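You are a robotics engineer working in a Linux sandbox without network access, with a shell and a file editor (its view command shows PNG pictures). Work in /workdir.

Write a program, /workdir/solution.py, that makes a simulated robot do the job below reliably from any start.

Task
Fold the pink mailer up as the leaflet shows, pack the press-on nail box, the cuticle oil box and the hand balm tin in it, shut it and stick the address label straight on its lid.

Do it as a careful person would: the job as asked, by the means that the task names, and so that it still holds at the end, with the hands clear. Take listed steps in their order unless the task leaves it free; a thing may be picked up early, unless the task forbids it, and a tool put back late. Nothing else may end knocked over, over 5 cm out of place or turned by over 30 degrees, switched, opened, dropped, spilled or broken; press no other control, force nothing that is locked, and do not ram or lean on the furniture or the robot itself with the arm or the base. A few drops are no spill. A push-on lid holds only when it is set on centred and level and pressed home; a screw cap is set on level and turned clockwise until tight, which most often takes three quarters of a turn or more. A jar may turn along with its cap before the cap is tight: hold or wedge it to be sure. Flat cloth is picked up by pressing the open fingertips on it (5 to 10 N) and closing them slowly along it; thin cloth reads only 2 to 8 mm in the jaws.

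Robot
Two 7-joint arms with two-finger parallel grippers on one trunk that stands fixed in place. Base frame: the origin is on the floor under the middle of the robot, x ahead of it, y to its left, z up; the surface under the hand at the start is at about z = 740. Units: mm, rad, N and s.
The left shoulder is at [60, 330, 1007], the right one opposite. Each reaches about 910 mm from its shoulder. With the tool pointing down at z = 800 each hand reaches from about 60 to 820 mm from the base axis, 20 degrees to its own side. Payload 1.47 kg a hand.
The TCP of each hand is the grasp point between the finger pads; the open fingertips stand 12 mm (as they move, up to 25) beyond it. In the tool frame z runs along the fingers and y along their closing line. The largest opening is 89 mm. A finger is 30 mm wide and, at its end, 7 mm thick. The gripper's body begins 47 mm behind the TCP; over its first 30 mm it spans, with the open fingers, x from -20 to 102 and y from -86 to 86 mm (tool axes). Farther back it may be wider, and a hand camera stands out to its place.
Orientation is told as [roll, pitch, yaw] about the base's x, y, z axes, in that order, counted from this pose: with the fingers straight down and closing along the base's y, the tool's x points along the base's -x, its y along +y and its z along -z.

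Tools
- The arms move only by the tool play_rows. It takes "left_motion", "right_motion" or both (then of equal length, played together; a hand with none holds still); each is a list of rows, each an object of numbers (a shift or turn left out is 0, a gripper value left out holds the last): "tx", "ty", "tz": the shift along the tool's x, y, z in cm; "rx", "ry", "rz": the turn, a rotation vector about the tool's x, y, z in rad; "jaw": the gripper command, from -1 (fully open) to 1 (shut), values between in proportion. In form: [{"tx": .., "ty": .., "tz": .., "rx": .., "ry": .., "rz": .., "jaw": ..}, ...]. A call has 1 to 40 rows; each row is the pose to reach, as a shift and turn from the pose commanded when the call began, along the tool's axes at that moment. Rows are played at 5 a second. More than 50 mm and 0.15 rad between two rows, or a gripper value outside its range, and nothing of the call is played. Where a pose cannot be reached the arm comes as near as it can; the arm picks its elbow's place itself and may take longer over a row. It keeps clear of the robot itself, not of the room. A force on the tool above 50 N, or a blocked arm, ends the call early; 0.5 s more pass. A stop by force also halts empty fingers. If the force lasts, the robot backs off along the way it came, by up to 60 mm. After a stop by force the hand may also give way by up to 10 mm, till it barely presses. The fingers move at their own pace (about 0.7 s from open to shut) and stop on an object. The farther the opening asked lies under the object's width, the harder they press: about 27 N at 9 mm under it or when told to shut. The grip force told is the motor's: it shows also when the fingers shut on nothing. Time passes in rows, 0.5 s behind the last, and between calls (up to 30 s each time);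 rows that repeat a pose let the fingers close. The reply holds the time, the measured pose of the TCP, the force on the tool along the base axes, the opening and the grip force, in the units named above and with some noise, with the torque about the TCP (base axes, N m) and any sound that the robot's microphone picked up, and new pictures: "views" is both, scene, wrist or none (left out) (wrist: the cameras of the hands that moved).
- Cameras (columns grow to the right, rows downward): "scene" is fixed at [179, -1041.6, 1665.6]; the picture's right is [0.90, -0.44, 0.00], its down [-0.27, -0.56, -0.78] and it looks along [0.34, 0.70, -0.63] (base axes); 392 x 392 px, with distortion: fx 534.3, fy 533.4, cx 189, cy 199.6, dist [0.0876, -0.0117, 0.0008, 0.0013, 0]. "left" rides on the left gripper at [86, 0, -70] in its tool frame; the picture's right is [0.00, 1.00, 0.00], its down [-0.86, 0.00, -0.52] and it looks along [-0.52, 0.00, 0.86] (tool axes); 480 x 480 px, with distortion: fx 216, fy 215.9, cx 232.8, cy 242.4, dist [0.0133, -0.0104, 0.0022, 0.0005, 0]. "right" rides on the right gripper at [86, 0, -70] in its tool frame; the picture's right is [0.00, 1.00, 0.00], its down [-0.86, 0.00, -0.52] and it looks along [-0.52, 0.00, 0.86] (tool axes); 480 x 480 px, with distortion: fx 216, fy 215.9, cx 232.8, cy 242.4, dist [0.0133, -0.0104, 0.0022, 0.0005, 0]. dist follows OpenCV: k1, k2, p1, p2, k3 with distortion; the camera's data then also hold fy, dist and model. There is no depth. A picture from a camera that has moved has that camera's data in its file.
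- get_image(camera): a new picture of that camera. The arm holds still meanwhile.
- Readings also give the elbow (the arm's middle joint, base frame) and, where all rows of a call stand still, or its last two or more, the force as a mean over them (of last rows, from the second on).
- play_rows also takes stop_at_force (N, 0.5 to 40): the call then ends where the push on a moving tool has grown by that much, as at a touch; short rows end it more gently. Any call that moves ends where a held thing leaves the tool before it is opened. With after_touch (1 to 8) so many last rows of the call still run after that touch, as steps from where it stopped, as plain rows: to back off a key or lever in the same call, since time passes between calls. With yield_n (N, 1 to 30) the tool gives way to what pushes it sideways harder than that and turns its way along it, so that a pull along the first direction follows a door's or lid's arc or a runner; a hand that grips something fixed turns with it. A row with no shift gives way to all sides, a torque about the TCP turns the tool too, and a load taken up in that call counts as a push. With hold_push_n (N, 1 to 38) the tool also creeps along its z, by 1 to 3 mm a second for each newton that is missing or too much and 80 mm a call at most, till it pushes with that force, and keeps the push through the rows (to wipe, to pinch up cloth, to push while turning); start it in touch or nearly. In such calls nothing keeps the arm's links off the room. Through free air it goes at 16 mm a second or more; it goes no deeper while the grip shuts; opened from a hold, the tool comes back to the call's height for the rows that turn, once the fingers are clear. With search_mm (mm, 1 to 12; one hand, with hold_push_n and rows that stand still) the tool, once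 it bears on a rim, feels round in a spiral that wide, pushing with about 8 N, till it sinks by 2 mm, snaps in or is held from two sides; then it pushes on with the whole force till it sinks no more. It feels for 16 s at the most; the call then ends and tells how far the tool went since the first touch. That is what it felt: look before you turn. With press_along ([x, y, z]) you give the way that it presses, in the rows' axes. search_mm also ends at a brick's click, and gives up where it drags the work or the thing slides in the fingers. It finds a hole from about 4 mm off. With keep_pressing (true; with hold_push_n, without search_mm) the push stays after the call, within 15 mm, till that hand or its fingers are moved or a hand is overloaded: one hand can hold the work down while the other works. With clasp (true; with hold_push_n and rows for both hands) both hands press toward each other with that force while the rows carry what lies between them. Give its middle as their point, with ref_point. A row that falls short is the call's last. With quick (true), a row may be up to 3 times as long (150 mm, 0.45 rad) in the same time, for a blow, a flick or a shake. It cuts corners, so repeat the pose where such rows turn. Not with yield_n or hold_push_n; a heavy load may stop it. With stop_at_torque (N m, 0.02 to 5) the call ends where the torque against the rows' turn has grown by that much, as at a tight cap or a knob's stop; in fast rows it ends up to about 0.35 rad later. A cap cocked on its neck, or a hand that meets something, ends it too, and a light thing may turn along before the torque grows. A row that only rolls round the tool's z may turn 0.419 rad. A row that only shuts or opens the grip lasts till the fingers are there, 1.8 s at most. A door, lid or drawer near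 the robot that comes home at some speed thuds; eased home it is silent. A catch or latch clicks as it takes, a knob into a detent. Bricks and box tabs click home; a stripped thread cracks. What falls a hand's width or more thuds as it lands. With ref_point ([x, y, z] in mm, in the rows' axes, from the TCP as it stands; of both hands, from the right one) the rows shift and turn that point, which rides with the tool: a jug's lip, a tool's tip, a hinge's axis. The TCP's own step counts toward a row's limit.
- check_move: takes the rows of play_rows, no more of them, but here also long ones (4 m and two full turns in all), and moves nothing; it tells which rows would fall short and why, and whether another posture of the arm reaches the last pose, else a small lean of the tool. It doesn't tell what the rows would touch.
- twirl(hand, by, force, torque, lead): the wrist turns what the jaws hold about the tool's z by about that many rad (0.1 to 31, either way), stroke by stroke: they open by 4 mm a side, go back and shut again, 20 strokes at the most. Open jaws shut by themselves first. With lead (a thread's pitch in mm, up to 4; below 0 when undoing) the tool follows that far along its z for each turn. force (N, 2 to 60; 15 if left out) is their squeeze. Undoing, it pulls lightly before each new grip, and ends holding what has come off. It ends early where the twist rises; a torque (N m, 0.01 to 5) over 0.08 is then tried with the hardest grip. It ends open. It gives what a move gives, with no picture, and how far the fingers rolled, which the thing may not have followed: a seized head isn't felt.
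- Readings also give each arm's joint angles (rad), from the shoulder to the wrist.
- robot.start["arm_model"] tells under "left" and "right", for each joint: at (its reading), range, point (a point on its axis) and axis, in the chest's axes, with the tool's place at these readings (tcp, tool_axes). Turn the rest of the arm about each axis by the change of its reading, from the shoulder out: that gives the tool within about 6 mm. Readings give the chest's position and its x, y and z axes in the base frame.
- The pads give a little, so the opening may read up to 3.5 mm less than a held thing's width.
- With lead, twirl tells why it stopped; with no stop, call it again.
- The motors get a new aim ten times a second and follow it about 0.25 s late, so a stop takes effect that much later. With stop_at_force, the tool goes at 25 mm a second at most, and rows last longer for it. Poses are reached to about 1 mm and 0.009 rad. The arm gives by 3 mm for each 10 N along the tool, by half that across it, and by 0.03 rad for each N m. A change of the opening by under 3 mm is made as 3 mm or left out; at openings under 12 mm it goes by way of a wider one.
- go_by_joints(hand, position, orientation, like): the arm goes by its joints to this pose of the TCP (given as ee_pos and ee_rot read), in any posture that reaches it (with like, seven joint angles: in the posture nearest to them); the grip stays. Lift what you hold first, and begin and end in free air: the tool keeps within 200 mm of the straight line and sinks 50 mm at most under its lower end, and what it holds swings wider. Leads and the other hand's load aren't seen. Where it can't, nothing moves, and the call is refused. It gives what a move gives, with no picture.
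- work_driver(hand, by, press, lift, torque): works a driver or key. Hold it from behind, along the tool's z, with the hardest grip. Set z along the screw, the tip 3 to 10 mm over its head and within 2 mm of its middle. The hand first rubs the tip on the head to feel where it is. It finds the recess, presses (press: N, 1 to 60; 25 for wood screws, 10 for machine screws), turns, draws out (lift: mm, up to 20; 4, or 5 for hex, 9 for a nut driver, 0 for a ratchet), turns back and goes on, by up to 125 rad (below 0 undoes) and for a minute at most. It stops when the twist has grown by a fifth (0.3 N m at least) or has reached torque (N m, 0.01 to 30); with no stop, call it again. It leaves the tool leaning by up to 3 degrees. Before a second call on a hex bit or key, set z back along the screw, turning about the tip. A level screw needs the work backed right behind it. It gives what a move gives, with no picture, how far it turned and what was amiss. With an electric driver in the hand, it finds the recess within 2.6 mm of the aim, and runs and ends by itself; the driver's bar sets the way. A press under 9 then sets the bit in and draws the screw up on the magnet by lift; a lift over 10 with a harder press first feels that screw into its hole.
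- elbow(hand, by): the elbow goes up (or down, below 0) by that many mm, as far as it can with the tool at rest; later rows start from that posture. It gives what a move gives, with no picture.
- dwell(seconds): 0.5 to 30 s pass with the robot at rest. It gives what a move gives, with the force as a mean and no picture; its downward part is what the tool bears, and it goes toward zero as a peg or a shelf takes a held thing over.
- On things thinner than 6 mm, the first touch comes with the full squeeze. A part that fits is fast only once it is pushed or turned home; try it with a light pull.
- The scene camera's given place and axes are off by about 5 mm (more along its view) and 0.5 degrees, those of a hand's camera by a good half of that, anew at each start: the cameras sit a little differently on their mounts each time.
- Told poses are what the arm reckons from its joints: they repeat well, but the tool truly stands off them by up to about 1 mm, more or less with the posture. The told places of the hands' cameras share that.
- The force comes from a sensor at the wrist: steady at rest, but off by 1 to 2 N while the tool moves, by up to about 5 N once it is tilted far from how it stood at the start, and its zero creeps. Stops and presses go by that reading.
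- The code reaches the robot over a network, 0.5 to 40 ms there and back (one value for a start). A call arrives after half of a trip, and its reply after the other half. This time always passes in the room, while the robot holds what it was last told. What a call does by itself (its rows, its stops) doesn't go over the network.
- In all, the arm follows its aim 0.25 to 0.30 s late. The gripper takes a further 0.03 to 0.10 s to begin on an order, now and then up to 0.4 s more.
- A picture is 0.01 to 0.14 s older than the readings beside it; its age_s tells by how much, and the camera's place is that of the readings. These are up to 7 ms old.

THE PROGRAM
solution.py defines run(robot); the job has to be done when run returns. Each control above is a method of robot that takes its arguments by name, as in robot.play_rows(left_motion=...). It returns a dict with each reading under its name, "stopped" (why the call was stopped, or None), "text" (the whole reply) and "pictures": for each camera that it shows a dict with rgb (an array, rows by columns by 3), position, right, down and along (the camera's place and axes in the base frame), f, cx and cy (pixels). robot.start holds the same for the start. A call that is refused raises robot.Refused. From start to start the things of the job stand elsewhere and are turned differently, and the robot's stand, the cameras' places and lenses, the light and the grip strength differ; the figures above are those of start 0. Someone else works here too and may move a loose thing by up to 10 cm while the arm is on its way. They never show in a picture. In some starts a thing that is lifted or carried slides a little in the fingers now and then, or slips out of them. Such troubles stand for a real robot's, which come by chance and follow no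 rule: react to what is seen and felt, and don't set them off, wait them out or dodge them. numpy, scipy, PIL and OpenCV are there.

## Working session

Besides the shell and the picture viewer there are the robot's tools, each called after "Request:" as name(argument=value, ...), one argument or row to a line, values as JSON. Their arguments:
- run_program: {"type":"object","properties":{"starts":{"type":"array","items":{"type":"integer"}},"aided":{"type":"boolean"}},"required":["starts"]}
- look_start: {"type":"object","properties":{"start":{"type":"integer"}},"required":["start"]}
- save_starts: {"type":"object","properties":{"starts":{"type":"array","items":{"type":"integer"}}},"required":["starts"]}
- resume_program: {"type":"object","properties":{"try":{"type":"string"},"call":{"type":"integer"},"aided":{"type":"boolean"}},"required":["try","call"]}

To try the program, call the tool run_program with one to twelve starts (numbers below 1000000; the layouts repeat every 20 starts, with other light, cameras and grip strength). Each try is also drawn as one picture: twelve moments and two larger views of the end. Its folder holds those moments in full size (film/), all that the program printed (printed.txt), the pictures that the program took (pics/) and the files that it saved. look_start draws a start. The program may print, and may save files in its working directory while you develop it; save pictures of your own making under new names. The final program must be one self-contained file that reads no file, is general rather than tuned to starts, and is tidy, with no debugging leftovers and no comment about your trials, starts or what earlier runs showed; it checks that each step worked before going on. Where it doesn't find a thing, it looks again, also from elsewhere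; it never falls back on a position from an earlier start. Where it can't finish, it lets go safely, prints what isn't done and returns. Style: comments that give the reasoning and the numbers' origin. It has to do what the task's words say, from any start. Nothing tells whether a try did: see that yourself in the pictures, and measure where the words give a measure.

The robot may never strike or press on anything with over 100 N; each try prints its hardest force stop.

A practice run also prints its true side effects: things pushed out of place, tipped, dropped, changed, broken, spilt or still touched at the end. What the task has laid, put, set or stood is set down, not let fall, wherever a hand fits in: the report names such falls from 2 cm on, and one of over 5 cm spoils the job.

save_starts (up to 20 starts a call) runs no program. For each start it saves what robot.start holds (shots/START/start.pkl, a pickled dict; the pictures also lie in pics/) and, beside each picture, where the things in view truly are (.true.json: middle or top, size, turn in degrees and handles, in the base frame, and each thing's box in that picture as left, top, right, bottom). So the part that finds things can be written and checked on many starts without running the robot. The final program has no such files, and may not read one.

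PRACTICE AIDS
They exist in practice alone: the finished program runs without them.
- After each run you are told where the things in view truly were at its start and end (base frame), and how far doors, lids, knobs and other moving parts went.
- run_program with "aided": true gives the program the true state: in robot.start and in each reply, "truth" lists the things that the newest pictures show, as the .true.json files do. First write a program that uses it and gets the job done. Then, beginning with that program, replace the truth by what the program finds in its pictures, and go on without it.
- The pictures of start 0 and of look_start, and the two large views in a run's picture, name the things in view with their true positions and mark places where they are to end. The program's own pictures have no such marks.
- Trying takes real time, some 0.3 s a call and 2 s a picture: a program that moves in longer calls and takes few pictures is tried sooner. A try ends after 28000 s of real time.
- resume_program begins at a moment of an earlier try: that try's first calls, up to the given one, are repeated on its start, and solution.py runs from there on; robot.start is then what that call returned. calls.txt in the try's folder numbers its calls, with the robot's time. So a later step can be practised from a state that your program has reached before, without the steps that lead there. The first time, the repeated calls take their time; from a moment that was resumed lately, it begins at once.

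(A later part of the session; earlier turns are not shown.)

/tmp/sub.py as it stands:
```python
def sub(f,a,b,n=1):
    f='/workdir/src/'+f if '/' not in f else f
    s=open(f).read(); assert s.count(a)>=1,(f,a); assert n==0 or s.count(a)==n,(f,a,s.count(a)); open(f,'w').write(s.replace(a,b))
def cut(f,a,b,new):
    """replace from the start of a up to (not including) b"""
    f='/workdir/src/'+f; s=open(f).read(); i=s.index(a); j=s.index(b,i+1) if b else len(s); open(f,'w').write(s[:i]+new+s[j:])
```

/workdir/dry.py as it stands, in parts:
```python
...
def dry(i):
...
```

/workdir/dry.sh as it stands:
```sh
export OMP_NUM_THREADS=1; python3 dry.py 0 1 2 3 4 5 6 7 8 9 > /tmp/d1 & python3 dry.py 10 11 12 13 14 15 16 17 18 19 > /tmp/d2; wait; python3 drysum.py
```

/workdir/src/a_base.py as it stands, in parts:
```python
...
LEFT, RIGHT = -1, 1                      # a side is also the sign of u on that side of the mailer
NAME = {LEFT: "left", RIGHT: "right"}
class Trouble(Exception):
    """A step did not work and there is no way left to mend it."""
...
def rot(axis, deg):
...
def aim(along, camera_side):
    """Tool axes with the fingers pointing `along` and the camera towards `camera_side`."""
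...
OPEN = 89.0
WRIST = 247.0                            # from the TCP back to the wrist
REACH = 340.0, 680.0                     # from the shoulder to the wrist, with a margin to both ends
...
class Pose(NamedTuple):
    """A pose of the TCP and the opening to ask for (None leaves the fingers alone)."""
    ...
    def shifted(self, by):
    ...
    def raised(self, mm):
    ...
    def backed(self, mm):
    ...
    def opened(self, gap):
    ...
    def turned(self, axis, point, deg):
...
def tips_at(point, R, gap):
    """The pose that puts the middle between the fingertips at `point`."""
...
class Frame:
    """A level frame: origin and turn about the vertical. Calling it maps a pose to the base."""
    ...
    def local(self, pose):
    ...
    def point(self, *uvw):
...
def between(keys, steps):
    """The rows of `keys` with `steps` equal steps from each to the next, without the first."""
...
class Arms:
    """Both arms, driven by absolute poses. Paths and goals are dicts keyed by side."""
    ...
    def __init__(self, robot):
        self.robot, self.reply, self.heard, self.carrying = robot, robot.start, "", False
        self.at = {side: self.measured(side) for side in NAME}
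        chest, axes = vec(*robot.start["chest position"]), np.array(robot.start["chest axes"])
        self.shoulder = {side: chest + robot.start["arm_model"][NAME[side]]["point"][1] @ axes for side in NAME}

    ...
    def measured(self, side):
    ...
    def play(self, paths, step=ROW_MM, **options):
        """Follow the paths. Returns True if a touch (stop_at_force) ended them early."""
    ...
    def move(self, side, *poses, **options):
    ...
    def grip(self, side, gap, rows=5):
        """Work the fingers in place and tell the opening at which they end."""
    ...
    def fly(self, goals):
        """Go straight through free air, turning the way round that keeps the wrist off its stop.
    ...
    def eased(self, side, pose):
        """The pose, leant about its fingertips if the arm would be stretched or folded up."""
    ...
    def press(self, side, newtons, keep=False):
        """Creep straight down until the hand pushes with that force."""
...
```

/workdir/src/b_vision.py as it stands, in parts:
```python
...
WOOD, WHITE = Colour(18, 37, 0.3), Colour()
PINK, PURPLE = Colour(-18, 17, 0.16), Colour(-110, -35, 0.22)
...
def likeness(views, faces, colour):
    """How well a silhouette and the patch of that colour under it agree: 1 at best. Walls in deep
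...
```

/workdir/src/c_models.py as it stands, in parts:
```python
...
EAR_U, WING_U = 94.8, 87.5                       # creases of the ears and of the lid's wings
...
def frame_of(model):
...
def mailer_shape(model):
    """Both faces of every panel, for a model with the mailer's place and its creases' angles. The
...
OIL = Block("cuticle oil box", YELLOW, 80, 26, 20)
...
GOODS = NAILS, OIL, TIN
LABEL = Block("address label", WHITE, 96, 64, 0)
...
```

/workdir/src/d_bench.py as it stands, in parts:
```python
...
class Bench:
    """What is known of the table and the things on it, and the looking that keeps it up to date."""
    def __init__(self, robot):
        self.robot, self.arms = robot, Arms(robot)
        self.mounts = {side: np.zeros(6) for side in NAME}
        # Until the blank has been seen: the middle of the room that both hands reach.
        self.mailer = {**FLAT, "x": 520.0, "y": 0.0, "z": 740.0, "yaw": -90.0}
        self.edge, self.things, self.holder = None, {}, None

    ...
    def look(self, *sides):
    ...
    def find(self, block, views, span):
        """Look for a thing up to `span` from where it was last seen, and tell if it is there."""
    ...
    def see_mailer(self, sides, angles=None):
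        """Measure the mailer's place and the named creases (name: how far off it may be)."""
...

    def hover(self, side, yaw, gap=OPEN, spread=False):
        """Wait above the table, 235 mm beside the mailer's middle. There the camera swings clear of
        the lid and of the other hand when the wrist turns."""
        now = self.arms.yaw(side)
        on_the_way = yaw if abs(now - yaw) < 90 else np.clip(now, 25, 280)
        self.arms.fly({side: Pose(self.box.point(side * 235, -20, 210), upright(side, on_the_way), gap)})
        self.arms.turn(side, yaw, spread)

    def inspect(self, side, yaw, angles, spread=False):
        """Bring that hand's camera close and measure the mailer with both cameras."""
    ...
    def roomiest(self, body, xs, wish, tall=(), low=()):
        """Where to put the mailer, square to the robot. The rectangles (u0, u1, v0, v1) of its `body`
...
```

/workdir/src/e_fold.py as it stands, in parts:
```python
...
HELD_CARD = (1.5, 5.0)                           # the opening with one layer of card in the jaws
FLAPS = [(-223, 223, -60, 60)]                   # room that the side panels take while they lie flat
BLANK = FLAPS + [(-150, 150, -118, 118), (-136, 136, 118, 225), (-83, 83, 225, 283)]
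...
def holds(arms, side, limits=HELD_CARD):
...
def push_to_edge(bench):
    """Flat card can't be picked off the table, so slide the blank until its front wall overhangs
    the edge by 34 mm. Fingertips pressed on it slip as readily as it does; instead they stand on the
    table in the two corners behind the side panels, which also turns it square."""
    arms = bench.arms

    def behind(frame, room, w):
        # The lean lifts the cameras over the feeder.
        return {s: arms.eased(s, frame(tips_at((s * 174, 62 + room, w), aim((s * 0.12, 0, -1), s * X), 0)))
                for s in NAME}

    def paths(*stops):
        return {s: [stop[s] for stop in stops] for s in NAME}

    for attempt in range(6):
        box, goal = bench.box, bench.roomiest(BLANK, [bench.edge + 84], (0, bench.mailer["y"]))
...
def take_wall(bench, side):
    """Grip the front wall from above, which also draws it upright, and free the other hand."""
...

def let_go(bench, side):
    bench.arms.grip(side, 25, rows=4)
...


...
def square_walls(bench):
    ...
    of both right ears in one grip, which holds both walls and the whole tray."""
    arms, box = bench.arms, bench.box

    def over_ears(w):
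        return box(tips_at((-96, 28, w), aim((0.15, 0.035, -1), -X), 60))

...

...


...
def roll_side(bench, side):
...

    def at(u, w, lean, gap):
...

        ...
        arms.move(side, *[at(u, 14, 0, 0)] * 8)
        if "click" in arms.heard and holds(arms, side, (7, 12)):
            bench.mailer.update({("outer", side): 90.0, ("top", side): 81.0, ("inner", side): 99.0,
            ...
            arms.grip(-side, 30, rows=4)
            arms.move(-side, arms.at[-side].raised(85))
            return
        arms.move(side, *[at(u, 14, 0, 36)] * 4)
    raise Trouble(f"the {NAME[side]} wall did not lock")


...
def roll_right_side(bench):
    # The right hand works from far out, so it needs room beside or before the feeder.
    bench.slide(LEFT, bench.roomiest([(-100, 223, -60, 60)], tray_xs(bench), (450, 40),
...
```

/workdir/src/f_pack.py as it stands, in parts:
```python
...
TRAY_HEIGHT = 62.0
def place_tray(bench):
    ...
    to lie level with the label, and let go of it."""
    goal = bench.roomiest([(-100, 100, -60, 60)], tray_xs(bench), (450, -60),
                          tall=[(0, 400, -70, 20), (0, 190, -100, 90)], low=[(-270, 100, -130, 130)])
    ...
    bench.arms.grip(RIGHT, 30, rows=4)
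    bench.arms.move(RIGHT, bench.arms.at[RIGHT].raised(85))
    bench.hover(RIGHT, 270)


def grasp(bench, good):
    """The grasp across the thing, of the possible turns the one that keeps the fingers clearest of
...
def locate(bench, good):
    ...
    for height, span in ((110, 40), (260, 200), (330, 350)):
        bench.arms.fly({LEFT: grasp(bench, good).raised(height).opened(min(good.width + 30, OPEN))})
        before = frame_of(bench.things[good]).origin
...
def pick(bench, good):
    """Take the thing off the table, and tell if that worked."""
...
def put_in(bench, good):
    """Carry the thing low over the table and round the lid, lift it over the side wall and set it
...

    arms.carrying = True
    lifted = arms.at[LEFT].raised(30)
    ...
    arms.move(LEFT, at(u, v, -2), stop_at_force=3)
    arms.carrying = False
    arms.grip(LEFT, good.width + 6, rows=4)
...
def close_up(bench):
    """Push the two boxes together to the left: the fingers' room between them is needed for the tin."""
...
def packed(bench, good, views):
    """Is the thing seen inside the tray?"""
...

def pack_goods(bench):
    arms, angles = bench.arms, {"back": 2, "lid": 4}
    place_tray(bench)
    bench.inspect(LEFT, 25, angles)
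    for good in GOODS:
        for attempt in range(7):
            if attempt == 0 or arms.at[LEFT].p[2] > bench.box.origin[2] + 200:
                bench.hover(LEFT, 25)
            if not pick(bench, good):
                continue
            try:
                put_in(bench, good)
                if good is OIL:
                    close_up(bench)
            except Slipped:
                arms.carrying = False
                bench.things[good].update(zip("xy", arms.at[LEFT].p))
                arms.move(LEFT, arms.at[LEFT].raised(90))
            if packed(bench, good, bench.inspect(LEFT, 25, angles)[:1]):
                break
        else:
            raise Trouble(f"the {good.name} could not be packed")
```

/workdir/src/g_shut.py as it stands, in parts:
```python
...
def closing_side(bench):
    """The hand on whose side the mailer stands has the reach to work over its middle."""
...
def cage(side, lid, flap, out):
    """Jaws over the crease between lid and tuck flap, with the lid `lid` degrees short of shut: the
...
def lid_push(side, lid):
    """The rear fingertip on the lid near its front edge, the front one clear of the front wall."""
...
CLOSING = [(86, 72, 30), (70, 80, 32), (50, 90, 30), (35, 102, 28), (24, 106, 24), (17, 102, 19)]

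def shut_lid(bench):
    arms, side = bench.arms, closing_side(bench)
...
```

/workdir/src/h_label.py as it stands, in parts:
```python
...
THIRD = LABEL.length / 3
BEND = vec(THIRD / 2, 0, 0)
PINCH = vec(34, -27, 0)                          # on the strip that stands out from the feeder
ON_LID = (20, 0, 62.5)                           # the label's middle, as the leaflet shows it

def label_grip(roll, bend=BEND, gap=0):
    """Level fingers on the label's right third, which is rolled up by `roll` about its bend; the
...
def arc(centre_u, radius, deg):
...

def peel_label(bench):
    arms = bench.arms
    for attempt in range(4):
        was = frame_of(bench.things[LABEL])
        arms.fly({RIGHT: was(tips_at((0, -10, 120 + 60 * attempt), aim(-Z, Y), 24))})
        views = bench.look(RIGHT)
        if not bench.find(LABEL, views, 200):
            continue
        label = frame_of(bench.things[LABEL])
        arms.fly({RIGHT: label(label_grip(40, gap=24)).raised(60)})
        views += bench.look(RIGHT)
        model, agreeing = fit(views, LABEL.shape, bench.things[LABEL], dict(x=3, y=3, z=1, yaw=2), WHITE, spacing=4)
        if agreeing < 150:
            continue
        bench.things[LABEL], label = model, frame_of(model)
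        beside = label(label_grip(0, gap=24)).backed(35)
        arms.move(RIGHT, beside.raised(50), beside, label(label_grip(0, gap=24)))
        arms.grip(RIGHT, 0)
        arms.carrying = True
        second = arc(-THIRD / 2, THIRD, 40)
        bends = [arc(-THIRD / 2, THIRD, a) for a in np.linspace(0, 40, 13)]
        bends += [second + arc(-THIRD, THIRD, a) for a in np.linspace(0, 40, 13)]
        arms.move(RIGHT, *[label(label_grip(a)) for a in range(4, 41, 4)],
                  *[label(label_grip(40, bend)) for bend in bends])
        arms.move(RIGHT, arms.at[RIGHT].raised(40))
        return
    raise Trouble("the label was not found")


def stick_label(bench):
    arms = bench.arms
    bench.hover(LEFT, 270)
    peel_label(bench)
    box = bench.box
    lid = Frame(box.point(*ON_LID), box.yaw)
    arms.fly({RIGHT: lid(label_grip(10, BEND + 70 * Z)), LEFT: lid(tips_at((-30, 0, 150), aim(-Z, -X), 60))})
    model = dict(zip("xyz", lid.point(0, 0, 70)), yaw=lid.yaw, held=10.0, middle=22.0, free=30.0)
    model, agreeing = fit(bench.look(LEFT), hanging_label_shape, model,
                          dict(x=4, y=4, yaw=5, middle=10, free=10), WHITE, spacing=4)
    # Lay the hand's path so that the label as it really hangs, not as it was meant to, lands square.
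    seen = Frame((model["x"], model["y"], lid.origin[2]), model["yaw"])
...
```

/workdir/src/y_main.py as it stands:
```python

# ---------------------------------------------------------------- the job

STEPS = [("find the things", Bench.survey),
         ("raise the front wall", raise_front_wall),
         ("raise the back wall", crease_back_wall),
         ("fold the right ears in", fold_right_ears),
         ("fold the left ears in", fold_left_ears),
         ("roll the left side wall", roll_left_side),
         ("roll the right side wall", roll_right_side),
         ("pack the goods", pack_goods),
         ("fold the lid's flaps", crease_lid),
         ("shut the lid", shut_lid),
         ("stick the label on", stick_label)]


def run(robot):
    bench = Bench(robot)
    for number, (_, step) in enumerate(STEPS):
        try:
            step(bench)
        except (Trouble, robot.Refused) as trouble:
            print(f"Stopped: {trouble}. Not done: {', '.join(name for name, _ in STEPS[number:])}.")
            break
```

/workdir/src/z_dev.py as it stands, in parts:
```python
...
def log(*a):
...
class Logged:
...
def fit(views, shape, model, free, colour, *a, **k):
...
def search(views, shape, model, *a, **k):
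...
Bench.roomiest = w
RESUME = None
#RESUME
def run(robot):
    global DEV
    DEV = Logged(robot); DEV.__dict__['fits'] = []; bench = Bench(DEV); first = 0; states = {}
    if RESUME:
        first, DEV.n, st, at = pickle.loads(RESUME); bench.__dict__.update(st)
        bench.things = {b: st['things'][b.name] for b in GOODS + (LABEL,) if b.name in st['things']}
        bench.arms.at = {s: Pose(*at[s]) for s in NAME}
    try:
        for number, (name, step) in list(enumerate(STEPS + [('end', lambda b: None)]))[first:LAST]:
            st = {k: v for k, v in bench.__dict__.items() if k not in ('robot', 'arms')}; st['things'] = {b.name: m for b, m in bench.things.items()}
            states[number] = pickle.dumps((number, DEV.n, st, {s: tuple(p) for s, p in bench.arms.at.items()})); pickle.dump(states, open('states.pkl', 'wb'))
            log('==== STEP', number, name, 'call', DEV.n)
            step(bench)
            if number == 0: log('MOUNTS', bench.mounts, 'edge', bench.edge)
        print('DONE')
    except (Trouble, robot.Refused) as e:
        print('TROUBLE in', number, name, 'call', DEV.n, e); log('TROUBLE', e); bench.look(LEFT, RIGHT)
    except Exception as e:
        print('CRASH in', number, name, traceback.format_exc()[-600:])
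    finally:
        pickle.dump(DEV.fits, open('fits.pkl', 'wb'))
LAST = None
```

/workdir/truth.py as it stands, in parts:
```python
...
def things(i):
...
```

```bash
cd /workdir; python3 lc.py 065_16 "==== STEP 9" | sed -E 's/ q\[[^]]*\]//g' | cut -c1-200; ls runs | tail -30 | tr '\n' ' '
```

```text
==== STEP 9 shut the lid call 217
#218 shut_lid:1239/hover/fly t=418.9  l7   |l[447 246 951] F[0 1 0] w88.5/0 |r[571 -139 927] F[0 0 -1] w46.0/0 T LLW=104 RBE=90 RFE=90 RIW=98 RLW=93 ROW=90 RWT=81 TF=74 (485 16 741 -87 0)
#219 shut_lid:1239/hover/fly t=420.9  r7   |r[468 -225 949] F[0 0 0] w88.9/0 T LFE=90 LIW=99 LOW=90 LWT=80
#220 shut_lid:1241/inspect/hover/fly t=422.0  l3   |l[452 150 951] F[0 1 0] w88.9/0 T LBE=90
FIT pink mailer agree 627 like 0.96 [0.97, 0.95] x=486.1 y=14.7 yaw=-87.4 back=89.1 lid=0.2 flap=78.0 wing-1=103.7 wing+1=103.4 ERR [ 1.1 -1.3 -0.4]
#223 shut_lid:1245 t=423.4  l2   |l[452 150 1001] F[0 0 0] w88.5/0
#224 shut_lid:1246/fly t=425.0  l5  !! left hand out of reach, approached as far as the arm can: row 5 (row 5: the arm is stretched; short by 13.0 mm and 0.052 rad) |l[533 37 985] F[0 -1 0] w53.4/0 T 
#225 shut_lid:1248 t=430.7  l23   |l[468 24 838] F[0 1 7] w72.2/9 T BW=91 FW=89 LLW=103 L=60 TF=116 (481 16 741 -88 0)
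#226 shut_lid:1249 t=433.9  l11 stop_at_force=15  |l[452 23 826] F[1 2 13] w65.9/7 T LLW=104 L=81 TF=98 (478 16 741 -88 0)
#227 shut_lid:1251 t=435.0  l3  !! stopped in row 3 (left hand): the held thing left the tool |l[448 24 832] F[0 0 0] w62.8/0 T LLW=103 L=78 TF=99 (477 17 741 -88 0)
#228 shut_lid:1251 t=435.8  l1  
#229 shut_lid:1253 t=437.3  l5   |l[451 23 839] F[-1 1 4] w0.0/22 T LLW=105 L=80 TF=98
#230 shut_lid:1254/press t=439.1  l6 push=8 keepFalse  |l[452 23 838] F[-1 2 7] w0.0/22 T FW=90 LLW=106 L=81 TF=97
#231 shut_lid:1255 t=441.1  l7   |l[451 23 844] F[0 0 0] w0.0/22 T TF=98
#232 shut_lid:1256 t=442.0  l2   |l[450 24 903] F[0 0 0] w0.0/22
#233 shut_lid:1258/inspect/hover/fly t=443.4  l4   |l[458 154 950] F[0 0 0] w88.9/0
FIT pink mailer agree 702 like 0.97 [0.98, 0.96] x=477.7 y=16.3 yaw=-88.1 lid=91.4 ERR [ 0.7 -0.7 -0.1]
==== STEP 10 stick the label on call 235
#236 stick_label:1330/hover/fly t=444.9  l3   |l[447 250 949] F[0 0 0] w88.9/0
#237 peel_label:1303/fly t=448.2  r14   |r[507 -256 959] F[0 0 -1] w23.8/0
SEARCH address label score 0.70 moved [0. 0.] ERR [-0.9 -0.2 -3. ] ([517.0, -253.0, 815.0], 0)
FIT address label agree 304 like 0.99  x=517.1 y=-253.9 yaw=-77.8 ERR [ 0.1 -0.9 -0.8] 
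#239 peel_label:1308/fly t=450.5  r7   |r[501 -308 902] F[0 0 -1] w23.8/0
FIT address label agree 316 like 0.99 [0.98, 0.99] x=517.3 y=-254.1 z=816.3 yaw=-77.7 ERR [ 0.3 -1.1 -0.7] 
#241 peel_label:1315 t=452.8  r8   |r[504 -319 815] F[-1 2 -3] w23.8/0
#242 peel_label:1316/grip t=454.5  r5   |r[503 -318 816] F[-1 1 -1] w0.4/23
#243 peel_label:1321 t=462.3  r36   |r[498 -293 884] F[0 0 -2] w0.4/22
#244 peel_label:1323 t=463.1  r1   |r[498 -294 924] F[0 0 -2] w0.4/22
#245 stick_label:1334/fly t=465.0  r6l6   |l[478 26 974] F[0 0 0] w59.7/0 |r[454 -64 879] F[-1 1 -2] w0.4/22
FIT address label agree 252 like 1.0  x=479.6 y=-1.4 yaw=-87.0 middle=26.2 free=30.4 ERR [ 0.6  4.6 -1. ] 
#247 stick_label:1348 t=466.2  r3l3   |l[478 36 897] F[-1 1 -1] w0.0/22 |r[452 -58 842] F[-1 1 -2] w0.4/22
#248 stick_label:1349 t=469.6  r14   |r[453 -57 836] F[-4 -5 15] w2.7/24 T L=82 TF=97 (480 16 741 -88 0)
#249 stick_label:1350 t=470.6  l2   |l[479 37 837] F[-3 3 10] w0.0/21 T LLW=109 TF=96
#250 stick_label:1351/press t=472.3  l6 push=10 keepTrue  |r[453 -56 835] F[-2 -3 12] w2.3/23 T LLW=112 L=83
#251 stick_label:1353/grip t=474.5  r4   |r[454 -54 839] F[0 1 -2] w8.2/0 T LLW=115 L=84 TF=95
#252 stick_label:1355 t=476.1  r5   |r[452 -83 852] F[0 1 -2] w8.2/0 T LLW=117
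#253 stick_label:1356 t=477.5  r4   |l[479 36 834] F[-3 2 9] w0.0/21 |r[454 -112 1005] F[0 1 -2] w8.2/0 T LLW=118 L=85 TF=94
#254 stick_label:1359 t=479.4  l7   |l[478 37 839] F[-1 1 -1] w0.0/21 T LLW=117 L=84 TF=95
#255 stick_label:1361 t=484.2  l21   |l[479 -27 837] F[-1 1 -1] w0.0/22 T L=83 TF=96 (480 14 741 -88 0)
#256 stick_label:1361 t=489.1  l22   |l[479 -28 837] F[-1 1 0] w35.9/1 T L=84 TF=95 (473 17 741 -89 0)
#257 stick_label:1362 t=490.3  l3   |l[478 -27 948] F[-1 1 -1] w35.9/0
FIT address label agree 156 like 0.97  x=475.2 y=-4.5 yaw=-91.5 ERR [ 1.2 -1.5  0.5] 
==== STEP 11 end call 258

050_start0 050_start3 050_start7 051_start7 052_start7 053_start0 054_start0 055_start0 055_start5 056_start5 057_start0 058_start0 059_start0 060_start0 060_start10 060_start5 060_start7 061_start0 062_start0 063_start1 063_start19 063_start3 063_start7 064_start1 064_start16 064_start19 065_start1 065_start16 065_start19 065_start3 
```

```bash
cd /workdir; cat dry.py; cat drysum.py
```

```text
# kinematic dry run of the whole program on the 20 layouts: joint margins, shortfalls, collisions
import sys
exec(open('/workdir/dv.py').read())
Rot=Rotation; tipz=tip_length
exec(open('/workdir/kin.py').read()); exec(open('/workdir/geo.py').read())
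import traceback
EJ=json.load(open('/workdir/edges.json'))
def seg(a,b,c,d):
    t=np.linspace(0,1,9)[:,None]; P=a+(b-a)*t; Q=c+(d-c)*t
    return np.linalg.norm(P[:,None]-Q,axis=2).min()
class Fake:
    class Refused(Exception): pass
    def __init__(s,i):
        s.start=pickle.load(open(f'/workdir/shots/{i}/start.pkl','rb')); s.arm={h:Arm(s.start,h) for h in NAME.values()}
        s.q={h:np.array(s.start[h+'_joint angles']) for h in s.arm}; s.gap={h:89. for h in s.arm}; s.t=0; s.notes={}; s.T=things(i); s.P={}
        s.cmd={h:Pose(np.array(s.start[h+'_ee_pos']),Rot.from_euler('xyz',s.start[h+'_ee_rot']).as_matrix()@DOWN) for h in s.arm}
        for h in s.arm: s.P[h]=s.arm[h].fk(s.q[h])[2]
    def where(s):
        st=[f for f in traceback.extract_stack() if f.filename=='<string>' and f.name not in('play','move','fly','grip','press','<module>','<listcomp>','<dictcomp>')]
        return s.step+'/'+('%s:%d'%(st[-1].name,st[-1].lineno) if st else '')
    def note(s,kind,val,txt=''):
        k=(s.w,kind)
        if k not in s.notes or val<s.notes[k][0]: s.notes[k]=(val,txt)
    def reply(s,stopped=None):
        r=dict(stopped=stopped,text='heard: click')
        for h in s.arm:
            r.update({h+'_ee_pos':s.cmd[h].p,h+'_ee_rot':Rot.from_matrix(s.cmd[h].R@DOWN.T).as_euler('xyz'),h+'_force':np.zeros(3),h+'_grip_width':s.gap[h]+(4 if 'pick' in s.w else 0),h+'_finger_force':12,h+'_joint angles':s.q[h]})
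        return r
    def check(s,h):
        q=np.degrees(s.q[h]); lim=np.degrees(s.arm[h].lim); m=np.minimum(q-lim[:,0],lim[:,1]-q); qs=str(q.round().astype(int))
        s.P[h]=s.arm[h].fk(s.q[h])[2]
        if s.step=='0': return
        if m.min()<8: s.note(h[0]+' J%d'%(m.argmin()+1),round(m.min()),qs)
        if abs(q[5])<6: s.note(h[0]+' J6~0',round(abs(q[5])),qs)
        if q[3]<30: s.note(h[0]+' stretched',round(q[3]),qs)
        if q[3]>166: s.note(h[0]+' folded',-round(q[3]),qs)
        p,R,_=s.cmd[h]; P,ns=hand_pts(s.gap[h]); P=P[::3]@R.T+p; ns=ns[::3]
        for n,t in s.T.items():
            if n in('label feeder','mailer leaflet') or (n in [g.name for g in GOODS] and (h=='right' or s.step!='7') and int(s.step)<=7):
                if np.linalg.norm(p[:2]-t['centre'][:2])>350: continue
                d=sd_box(P,np.array(t['centre']),np.array(t['size'])/2,rot(Z,t['yaw']))
                if d.min()<(3 if s.step=='10' else 8): s.note(h[0]+' '+n.split()[-2 if n.endswith('box') else -1],round(d.min()),ns[d.argmin()])
        o='left' if h=='right' else 'right'; p2,R2,_=s.cmd[o]
        if np.linalg.norm(p-p2)<330:
            d=np.min([sd_box(P,R2@c+p2,hh,R2@Rb) for n,c,hh,Rb in hand_boxes(s.gap[o]) if n in('body','wrist','cam','xbox','palm')],0)
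            if d.min()<15: s.note('hands',round(d.min()),h[0]+ns[d.argmin()])
        A,B=s.P[h],s.P[o]; d=min(seg(A[i],A[j],B[k],B[l]) for i,j in((3,5),(5,6)) for k,l in((3,5),(5,6)))
        if d<125: s.note('arms',round(d))
    def play_rows(s,**k):
        s.w=s.where(); c0=dict(s.cmd); hs=[h for h in s.arm if h+'_motion' in k]
        for i in range(len(k[hs[0]+'_motion'])):
            for h in hs:
                r=k[h+'_motion'][i]; g=lambda *n:np.array([r.get(x,0.) for x in n]); c=c0[h]
                s.cmd[h]=Pose(c.p+c.R@g('tx','ty','tz')*10,c.R@Rot.from_rotvec(g('rx','ry','rz')).as_matrix())
                if 'jaw' in r: s.gap[h]=(1-r['jaw'])/2*89
                s.q[h],ok=s.arm[h].ik(s.cmd[h].p,s.cmd[h].R,s.q[h],margin=0.0,it=25)
                if not ok: s.note(h[0]+' SHORT',-round(np.linalg.norm(s.arm[h].fk(s.q[h])[0]-s.cmd[h].p)),str(np.degrees(s.q[h]).round().astype(int)))
            for h in hs: s.check(h)
            s.t+=.2
        s.t+=.7
        return s.reply()
    def go_by_joints(s,hand,position,orientation,like):
        s.cmd[hand]=Pose(np.array(position),Rot.from_euler('xyz',orientation).as_matrix()@DOWN); s.q[hand],ok=s.arm[hand].ik(s.cmd[hand].p,s.cmd[hand].R,like,margin=0.0); s.t+=2; s.n=getattr(s,'n',0)+1; assert ok; s.check(hand)
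        return s.reply()
holds=lambda *a,**k:True
packed=lambda *a,**k:True
fit=lambda views,shape,model,*a,**k:(model,999)
search=lambda views,shape,model,*a,**k:(model,1.0)
Bench.look=lambda *a:[None]; Bench.see_mailer=lambda *a,**k:[None]; Bench.find=lambda *a,**k:True
if os.path.exists('/workdir/dry_patch.py') if (os:=__import__('os')) else 0: exec(open('/workdir/dry_patch.py').read())
def dry(i):
    F=Fake(i); b=Bench(F); T=F.T; t=T['pink mailer']; F.step='0'
    b.mailer={**FLAT,'x':t['centre'][0],'y':t['centre'][1],'z':740,'yaw':t['yaw']}; b.edge=EJ[str(i)]
    b.things={g:dict(x=T[g.name]['centre'][0],y=T[g.name]['centre'][1],z=815.3 if g is LABEL else 740,yaw=T[g.name]['yaw']) for g in GOODS+(LABEL,)}
    x,y=min(b.mailer['x'],520),np.clip(b.mailer['y'],-120,120)
    for yaw,ahead,aside,height in SURVEY:
        b.arms.fly({s:Pose(vec(x+ahead,y-s*aside,740+height),upright(s,yaw),60) for s in NAME})
        for s in NAME: b.arms.turn(s,yaw)
    places=[]
    for n,(name,step) in list(enumerate(STEPS))[1:]:
        F.step=str(n)
        try: step(b)
        except Trouble as e: F.notes[(F.w,'TROUBLE')]=(0,str(e))
        if n<8: places.append('(%d %d)'%(b.mailer['x'],b.mailer['y']))
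    print('== %d E%d t=%d joints=%d'%(i,b.edge,F.t,getattr(F,'n',0)),*places)
    for (w,k),(v,x) in F.notes.items(): print('   ',w,k,v,re.sub(' +',' ',str(x)))
    sys.stdout.flush()
for i in (map(int,sys.argv[1:]) if sys.argv[1:] else range(20)): dry(i)
import re,collections
d=collections.defaultdict(list)
for l in open('/tmp/d1').read().split('\n')+open('/tmp/d2').read().split('\n'):
    if l.startswith('=='): i=l.split()[1]
    elif l.strip():
        m=re.match(r'\s*(\S+) ((?:[lr] )?\S+) (-?\d+) ?(.*)',l); d[m.group(1),m.group(2)].append((int(m.group(3)),i,m.group(4)))
for k in sorted(d,key=lambda k:(int(k[0].split('/')[0]),k)):
    v=sorted(d[k]); print(*k,' '.join('%s:%d'%(i,x) for x,i,_ in v[:8]),'n=%d'%len(v) if len(v)>8 else '',v[0][2])
```

```bash
cd /workdir; cat > /tmp/e1.py <<'EOF'
exec(open('/tmp/sub.py').read())
# carrying = side
sub('a_base.py','robot, robot.start, "", False','robot, robot.start, "", None')
sub('f_pack.py','arms.carrying = True','arms.carrying = LEFT')
sub('f_pack.py','arms.carrying = False','arms.carrying = None',2)
sub('h_label.py','arms.carrying = True','arms.carrying = RIGHT')
sub('h_label.py','arms.carrying = False','arms.carrying = None')

sub('d_bench.py','self.edge, self.things, self.holder = None, {}, None','self.edge, self.things, self.holder, self.packed = None, {}, None, []')
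sub('d_bench.py','''    def hover(self, side''','''    def see_afresh(self):
        """Measure the mailer without relying on where it was, or on how its walls and lid stood."""
        views, yaws = self.look(LEFT, RIGHT), self.mailer["yaw"] + np.arange(-44, 45, 4)
        self.mailer, _ = search(views[:1], mailer_shape, self.mailer, PINK, self.mailer["z"], 130, yaws)
        loose = ["lid"] if self.mailer["outer", LEFT] else ["back", "front", "lid"]
        for name in loose:
            self.mailer = max(({**self.mailer, name: float(deg)} for deg in range(0, 91, 10)),
                              key=lambda model: likeness(views, mailer_shape(model), PINK))
        self.see_mailer([LEFT, RIGHT], dict.fromkeys(loose, 10))

    def clear_hands(self):
        """Set down what is carried, let go of everything and wait beside the mailer."""
        arms, carrier = self.arms, self.arms.carrying
        arms.carrying = self.holder = None
        with suppress(Trouble, self.robot.Refused):
            if carrier:
                arms.move(carrier, arms.at[carrier].raised(self.mailer["z"] - arms.at[carrier].p[2]), stop_at_force=3)
        for side in NAME:
            with suppress(Trouble, self.robot.Refused):
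                if arms.at[side].p[2] < self.mailer["z"] + 190:
                    arms.grip(side, min(arms.gap(side) + 22, OPEN), rows=4)
                    arms.move(side, arms.at[side].backed(70))
                self.hover(side, 270)

    def hover(self, side''')

sub('e_fold.py','''def let_go(bench, side):''','''def take_side(bench, side):
    """Grip a rolled side wall from above, unless that hand has kept hold of it."""
    arms = bench.arms
    if bench.holder == side:
        return
    bench.inspect(side, 25, {"lid": 4}, spread=True)
    pose = bench.box(tips_at((side * EAR_U, -15, 30), aim(-Z, -Y), 0))
    arms.fly({side: pose.raised(70).opened(36)})
    arms.move(side, pose.opened(36))
    arms.grip(side, 0)
    if not holds(arms, side, HELD_SIDE):
        raise Trouble(f"the {NAME[side]} wall could not be gripped")
    bench.holder = side


def let_go(bench, side):''')
sub('e_fold.py','''FLAPS = [''','''HELD_SIDE = (7.0, 12.0)                          # and with the three layers of a rolled side wall
FLAPS = [''')
sub('e_fold.py','holds(arms, side, (7, 12))','holds(arms, side, HELD_SIDE)')
sub('e_fold.py','''            arms.move(-side, arms.at[-side].raised(85))
            return''','''            arms.move(-side, arms.at[-side].raised(85))
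            bench.holder = side
            return''')
sub('e_fold.py','''    arms = bench.arms
    push_to_edge(bench)
''','''    arms = bench.arms
    if bench.mailer["front"] > 50:
        return take_wall(bench, LEFT)
    push_to_edge(bench)
''')
sub('e_fold.py','''    arms, box = bench.arms, bench.box

    def over_ears''','''    take_wall(bench, RIGHT)
    arms, box = bench.arms, bench.box

    def over_ears''')
sub('e_fold.py','''    # The right hand works from far out''','''    take_side(bench, LEFT)
    # The right hand works from far out''')

sub('f_pack.py','''    goal = bench.roomiest([(-100, 100''','''    take_side(bench, RIGHT)
    goal = bench.roomiest([(-100, 100''')
sub('f_pack.py','''    bench.arms.move(RIGHT, bench.arms.at[RIGHT].raised(85))
    bench.hover(RIGHT, 270)''','''    bench.arms.move(RIGHT, bench.arms.at[RIGHT].raised(85))
    bench.holder = None
    bench.hover(RIGHT, 270)''')
cut('f_pack.py','def pack_goods',None,'''def pack_goods(bench):
    arms, angles = bench.arms, {"back": 2, "lid": 4}
    bench.inspect(LEFT, 25, angles)
    for good in GOODS[len(bench.packed):]:
        for attempt in range(7):
            if attempt == 0 or arms.at[LEFT].p[2] > bench.box.origin[2] + 200:
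                bench.hover(LEFT, 25)
            if not pick(bench, good):
                continue
            try:
                put_in(bench, good)
                if good is OIL:
                    close_up(bench)
            except Slipped:
                arms.carrying = None
                bench.things[good].update(zip("xy", arms.at[LEFT].p))
                arms.move(LEFT, arms.at[LEFT].raised(90))
            if packed(bench, good, bench.inspect(LEFT, 25, angles)[:1]):
                bench.packed.append(good)
                break
        else:
            raise Trouble(f"the {good.name} could not be packed")
''')
sub('f_pack.py','''        bench.arms.fly({LEFT: grasp(bench, good).raised(height).opened(min(good.width + 30, OPEN))})''',
 '''        above = grasp(bench, good).raised(height).opened(min(good.width + 30, OPEN))
        bench.arms.fly({LEFT: bench.arms.eased(LEFT, above)})''')

cut('g_shut.py','def shut_lid',None,'''def lid_is_home(bench, side):
    """Press the lid down near its front edge and let it up slowly: let go at once, it would spring
    out. Pictures from above can't tell its last few degrees, but the height of a light touch does."""
    arms, box = bench.arms, bench.box
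    over = box(tips_at((side * 10, -35, TRAY_HEIGHT + 12), aim(-Z, side * X), 0))
    arms.move(side, arms.at[side].raised(20), *[over.raised(15)] * 3, over)
    for newtons in (8, 18):
        arms.press(side, newtons)
        arms.move(side, arms.at[side].raised(12), step=1.5)
        arms.move(side, over.raised(-15), stop_at_force=1.5)
        ajar = arms.measured(side).p[2] - over.raised(-12).p[2]
        if ajar < 5:
            break
    arms.move(side, arms.at[side].raised(6), step=1.5)
    arms.move(side, arms.at[side].raised(60))
    return ajar < 5


def shut_lid(bench):
    arms, side = bench.arms, closing_side(bench)
    for s in NAME:
        bench.hover(s, 270)
    if bench.mailer["lid"] < 60:
        bench.inspect(side, 270, {"back": 2, "lid": 6, "flap": 8, ("wing", LEFT): 8, ("wing", RIGHT): 8})
        box = bench.box
        over = box(cage(side, 86, 66, 30))
        over = over.opened(over.gap + 16)
        arms.move(side, arms.at[side].raised(50))
        arms.fly({side: arms.eased(side, over.raised(45))})
        path = [box(cage(side, *key)) for key in (CLOSING[0], *between(CLOSING, 4))]
        arms.move(side, over, *path)
        arms.move(side, *[box(lid_push(side, a)) for a in (14, 11, 8, 6, 4, 2, 1, 0, -1, -2, -3)], stop_at_force=15)
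        if arms.measured(side).p[2] > box(lid_push(side, 5)).p[2]:
            # Lifted straight, the jaws would take the mailer with them.
            arms.move(side, *[pose.opened(OPEN) for pose in path[::-2]], over.raised(30).opened(OPEN))
            raise Trouble("the lid stood on a wall")
        arms.move(side, arms.at[side].raised(15), step=5)
        bench.mailer.update({"lid": 90.0, "flap": 90.0, ("wing", LEFT): 90.0, ("wing", RIGHT): 90.0})
    if not lid_is_home(bench, side):
        raise Trouble("the lid did not stay shut")
''')

cut('h_label.py','def label_grip','def arc','''def label_grip(skew, roll, bend=BEND, gap=0):
    """Level fingers, turned by `skew` from the label's length, on its right third. That is rolled
    up by `roll` about its bend, and the bend is then brought to `bend`."""
    level = tips_at(PINCH, rot(Z, -skew) @ aim(-X, Y), 0)
    return level.turned(-Y, BEND, roll).shifted(bend - BEND).opened(gap)


def skew_for(bench):
    """A feeder that stands far off is only reached from somewhat nearer the robot."""
    label, shoulder = frame_of(bench.things[LABEL]), bench.arms.shoulder[RIGHT]
    return next((skew for skew in range(0, 30, 5)
                 if np.linalg.norm(label(label_grip(skew, 0)).backed(WRIST + 35).p - shoulder) < REACH[1]), 30)


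''')
cut('h_label.py','def peel_label',None,'''def peel_label(bench):
    """Take the label off the feeder, and tell the skew of the grip."""
    arms = bench.arms
    for attempt in range(4):
        was = frame_of(bench.things[LABEL])
        arms.fly({RIGHT: arms.eased(RIGHT, was(tips_at((0, -10, 120 + 50 * attempt), aim(-Z, Y), 24)))})
        views = bench.look(RIGHT)
        if not bench.find(LABEL, views, 200):
            continue
        label, skew = frame_of(bench.things[LABEL]), skew_for(bench)
        arms.fly({RIGHT: label(label_grip(skew, 40, gap=24)).raised(60)})
        views += bench.look(RIGHT)
        model, agreeing = fit(views, LABEL.shape, bench.things[LABEL], dict(x=3, y=3, z=1, yaw=2), WHITE, spacing=4)
        if agreeing < 200:
            continue
        bench.things[LABEL], label = model, frame_of(model)
        pinch = label(label_grip(skew, 0, gap=24))
        arms.move(RIGHT, pinch.backed(35).raised(50))
        if arms.move(RIGHT, pinch.backed(35), pinch, stop_at_force=8):
            arms.move(RIGHT, pinch.backed(35), pinch.backed(35).raised(80))
            continue
        arms.grip(RIGHT, 0)
        arms.carrying = RIGHT
        second = arc(-THIRD / 2, THIRD, 40)
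        bends = [arc(-THIRD / 2, THIRD, a) for a in np.linspace(0, 40, 13)]
        bends += [second + arc(-THIRD, THIRD, a) for a in np.linspace(0, 40, 13)]
        arms.move(RIGHT, *[label(label_grip(skew, a)) for a in range(4, 41, 4)],
                  *[label(label_grip(skew, 40, bend)) for bend in bends])
        arms.move(RIGHT, arms.at[RIGHT].raised(40))
        return skew
    raise Trouble("the label was not found")


def lay_label(bench):
    """Lay the label on the lid with the right hand, and take it from there with the left."""
    arms = bench.arms
    bench.hover(RIGHT, 270)
    bench.inspect(LEFT, 270, {})
    skew = peel_label(bench)
    bench.see_mailer([LEFT])
    lid = Frame(bench.box.point(*ON_LID), bench.box.yaw)
    arms.fly({RIGHT: lid(label_grip(skew, 10, BEND + 70 * Z)), LEFT: lid(tips_at((-30, 0, 150), aim(-Z, -X), 60))})
    views = bench.look(LEFT)
    model = dict(zip("xyz", lid.point(0, 0, 70)), yaw=lid.yaw, held=10.0, middle=22.0, free=30.0)
    model, agreeing = fit(views, hanging_label_shape, model, dict(x=4, y=4, yaw=5, middle=10, free=10), WHITE, spacing=4)
    if agreeing < 100:
        arms.carrying = None
        raise Trouble("the label is not in the fingers")
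    # Lay the hand's path so that the label as it really hangs, not as it was meant to, lands square.
    seen = Frame((model["x"], model["y"], lid.origin[2]), model["yaw"])

    def laying(roll, bend):
        return lid(seen.local(lid(label_grip(skew, roll, bend))))

    # The free end touches first; the bend then swings down about it, so that the label lies flat.
    arms.play({RIGHT: [laying(10, arc(-48, 63.8, 26) + 6 * Z)], LEFT: [lid(dab(-THIRD, 70))]})
    arms.move(RIGHT, *[laying(np.interp(a, (3, 26), (40, 10)), arc(-48, 63.8, a)) for a in range(26, -1, -2)])
    arms.move(LEFT, lid(dab(-THIRD, 5)))
    arms.press(LEFT, 10, keep=True)
    arms.carrying = None
    arms.grip(RIGHT, 8, rows=4)
    away = arms.at[RIGHT].backed(35)
    arms.move(RIGHT, away, step=8)
    arms.move(RIGHT, away.backed(40).raised(120))
    arms.move(LEFT, arms.at[LEFT].raised(12), step=1.5)


def dab(u, w, gap=0):
    return tips_at((u, 0, w), aim((0.35, 0, -1), -X), gap)


def rub_label(bench):
    """Dab each third down, in the middle and with parted fingertips along both edges; the fingers'
    aim 4 mm under the lid makes about 12 N. Then measure how the label lies."""
    arms, lid = bench.arms, Frame(bench.box.point(*ON_LID), bench.box.yaw)
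    arms.fly({LEFT: lid(dab(-THIRD, 12))})
    for gap in (0, 36):
        arms.move(LEFT, *[lid(dab(u, w, gap)) for u in (-THIRD, 0, THIRD) for w in (12, 12, 4, -4, -4, -4, 0, 3, 12)])
    arms.move(LEFT, lid(tips_at((-30, 0, 150), aim(-Z, -X), 60)))
    views = bench.see_mailer([LEFT])
    model = dict(zip("xyz", bench.box.point(*ON_LID)), yaw=bench.box.yaw)
    model, agreeing = fit(views, LABEL.shape, model, dict(x=5, y=5, yaw=5), WHITE, spacing=4)
    if agreeing < 120 or abs(model["yaw"] - bench.box.yaw) > 5:
        raise Trouble("the label does not lie flat and straight")
''')

open('/workdir/src/y_main.py','w').write('''

# ---------------------------------------------------------------- the job

# Each step, and how many steps to go back if it goes wrong: walls that can't be squared or rolled
# point to ears that aren't in, and a lid that won't go in to flaps that aren't folded enough.
STEPS = [("find the things", Bench.survey, 0),
         ("raise the front wall", raise_front_wall, 0),
         ("raise the back wall", crease_back_wall, 0),
         ("fold the right ears in", fold_right_ears, 0),
         ("fold the left ears in", fold_left_ears, 0),
         ("roll the left side wall", roll_left_side, 2),
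         ("roll the right side wall", roll_right_side, 0),
         ("set the tray in place", place_tray, 0),
         ("pack the goods", pack_goods, 0),
         ("fold the lid's flaps", crease_lid, 0),
         ("shut the lid", shut_lid, 1),
         ("lay the label on", lay_label, 0),
         ("press the label down", rub_label, 0)]


def run(robot):
    bench, number, failures = Bench(robot), 0, [0] * len(STEPS)
    unsure = False
    while number < len(STEPS) and max(failures) < 3:
        name, step, back = STEPS[number]
        try:
            if unsure:
                bench.see_afresh()
            step(bench)
            number, unsure = number + 1, False
        except (Trouble, robot.Refused) as trouble:
            print(f"Could not {name}: {trouble}.")
            failures[number] += 1
            bench.clear_hands()
            number, unsure = number - back * (not unsure), number > 0
    bench.clear_hands()
    if number < len(STEPS):
        print(f"Not done: {', '.join(name for name, _, _ in STEPS[number:])}.")
''')
EOF
python3 /tmp/e1.py; grep -n "dab\|depth" src/h_label.py | head -20; grep -n "press\|keepTrue" runs/06[12]_start0/log.txt | tail -8 | cut -c1-150
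```

```text
97:    arms.play({RIGHT: [laying(10, arc(-48, 63.8, 26) + 6 * Z)], LEFT: [lid(dab(-THIRD, 70))]})
99:    arms.move(LEFT, lid(dab(-THIRD, 5)))
109:def dab(u, w, gap=0):
117:    arms.fly({LEFT: lid(dab(-THIRD, 12))})
119:        arms.move(LEFT, *[lid(dab(u, w, gap)) for u in (-THIRD, 0, THIRD) for w in (12, 12, 4, -4, -4, -4, 0, 3, 12)])
runs/062_start0/log.txt:139:#242 stick_label:1283/press:236 t=432.5  l6 hold_push_n=10 keep_pressing=True 
```

```bash
cd /workdir; cat > /tmp/e2.py <<'EOF'
exec(open('/tmp/sub.py').read())
sub('g_shut.py','''    arms, side = bench.arms, closing_side(bench)
    bench.hover(LEFT, 270)
''','''    arms, side = bench.arms, closing_side(bench)
    if bench.mailer["lid"] > 60:
        return
    bench.hover(LEFT, 270)
''')
cut('z_dev.py','RESUME = None',None,'''RESUME = None
#RESUME
_run = run
class Enough(BaseException): pass
def run(robot):
    global DEV
    DEV = Logged(robot); DEV.__dict__['fits'] = []; states = {}; first = [0]
    if RESUME:
        first[0], DEV.n, st, at = pickle.loads(RESUME); init = Bench.__init__
        def w(bench, robot):
            init(bench, robot); bench.__dict__.update(st)
            bench.things = {b: st['things'][b.name] for b in GOODS + (LABEL,) if b.name in st['things']}
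            bench.packed = [b for b in GOODS if b.name in st.get('packed', [])]; bench.arms.at = {s: Pose(*at[s]) for s in NAME}
        Bench.__init__ = w
    def wrap(number, name, step):
        def w(bench):
            if number < first[0]: return
            first[0] = 0
            st = {k: v for k, v in bench.__dict__.items() if k not in ('robot', 'arms')}; st['things'] = {b.name: m for b, m in bench.things.items()}; st['packed'] = [b.name for b in bench.packed]
            states.setdefault(number, pickle.dumps((number, DEV.n, st, {s: tuple(p) for s, p in bench.arms.at.items()}))); pickle.dump(states, open('states.pkl', 'wb'))
            log('==== STEP', number, name, 'call', DEV.n)
            if number == LAST: raise Enough()
            try: step(bench)
            except (Trouble, robot.Refused) as e:
                print('TROUBLE in', number, 'call', DEV.n); log('TROUBLE', e); bench.look(LEFT, RIGHT); raise
            if number == 0: log('MOUNTS', bench.mounts, 'edge', bench.edge)
        return w
    STEPS[:] = [(name, wrap(i, name, step), back) for i, (name, step, back) in enumerate(STEPS)]
    try: _run(DEV); print('END')
    except Enough: print('ENOUGH')
    except Exception: print('CRASH', traceback.format_exc()[-600:])
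    finally: pickle.dump(DEV.fits, open('fits.pkl', 'wb'))
LAST = None
''')
sub('/workdir/dry.py',"for n,(name,step) in","for n,(name,step,_) in")
sub('/workdir/dry.py',"s.step!='7') and int(s.step)<=7","s.step!='8') and int(s.step)<=8")
sub('/workdir/dry.py',"s.step=='10'","s.step=='11'")
sub('/workdir/dry.py',"packed=lambda *a,**k:True","packed=lambda *a,**k:True\n_m=Arms.measured")
EOF
python3 /tmp/e2.py; python3 mk.py; sh dry.sh | cut -c1-170
```

```text
3/fold_ears:231 r J7 10:5 0:7 1:7 19:7 8:7  [ -68 68 70 111 -30 48 -170]
3/fold_ears:232 r J7 10:7  [ -64 69 67 113 -32 43 -168]
5/roll_side:287 l J7 13:7  [-103 73 81 141 -39 52 -168]
5/roll_side:287 l nail 19:3 8:3  knuckle+
5/roll_side:290 l J6~0 19:5 9:6  [ -43 64 67 136 -47 5 -131]
5/roll_side:298 r J7 12:2 16:3 7:3  [ -36 -18 60 148 22 37 -173]
6/hover:111 r J7 12:6 16:6 7:6  [ -36 -21 59 145 23 44 -169]
6/roll_side:297 l nail 19:3  pad+
```

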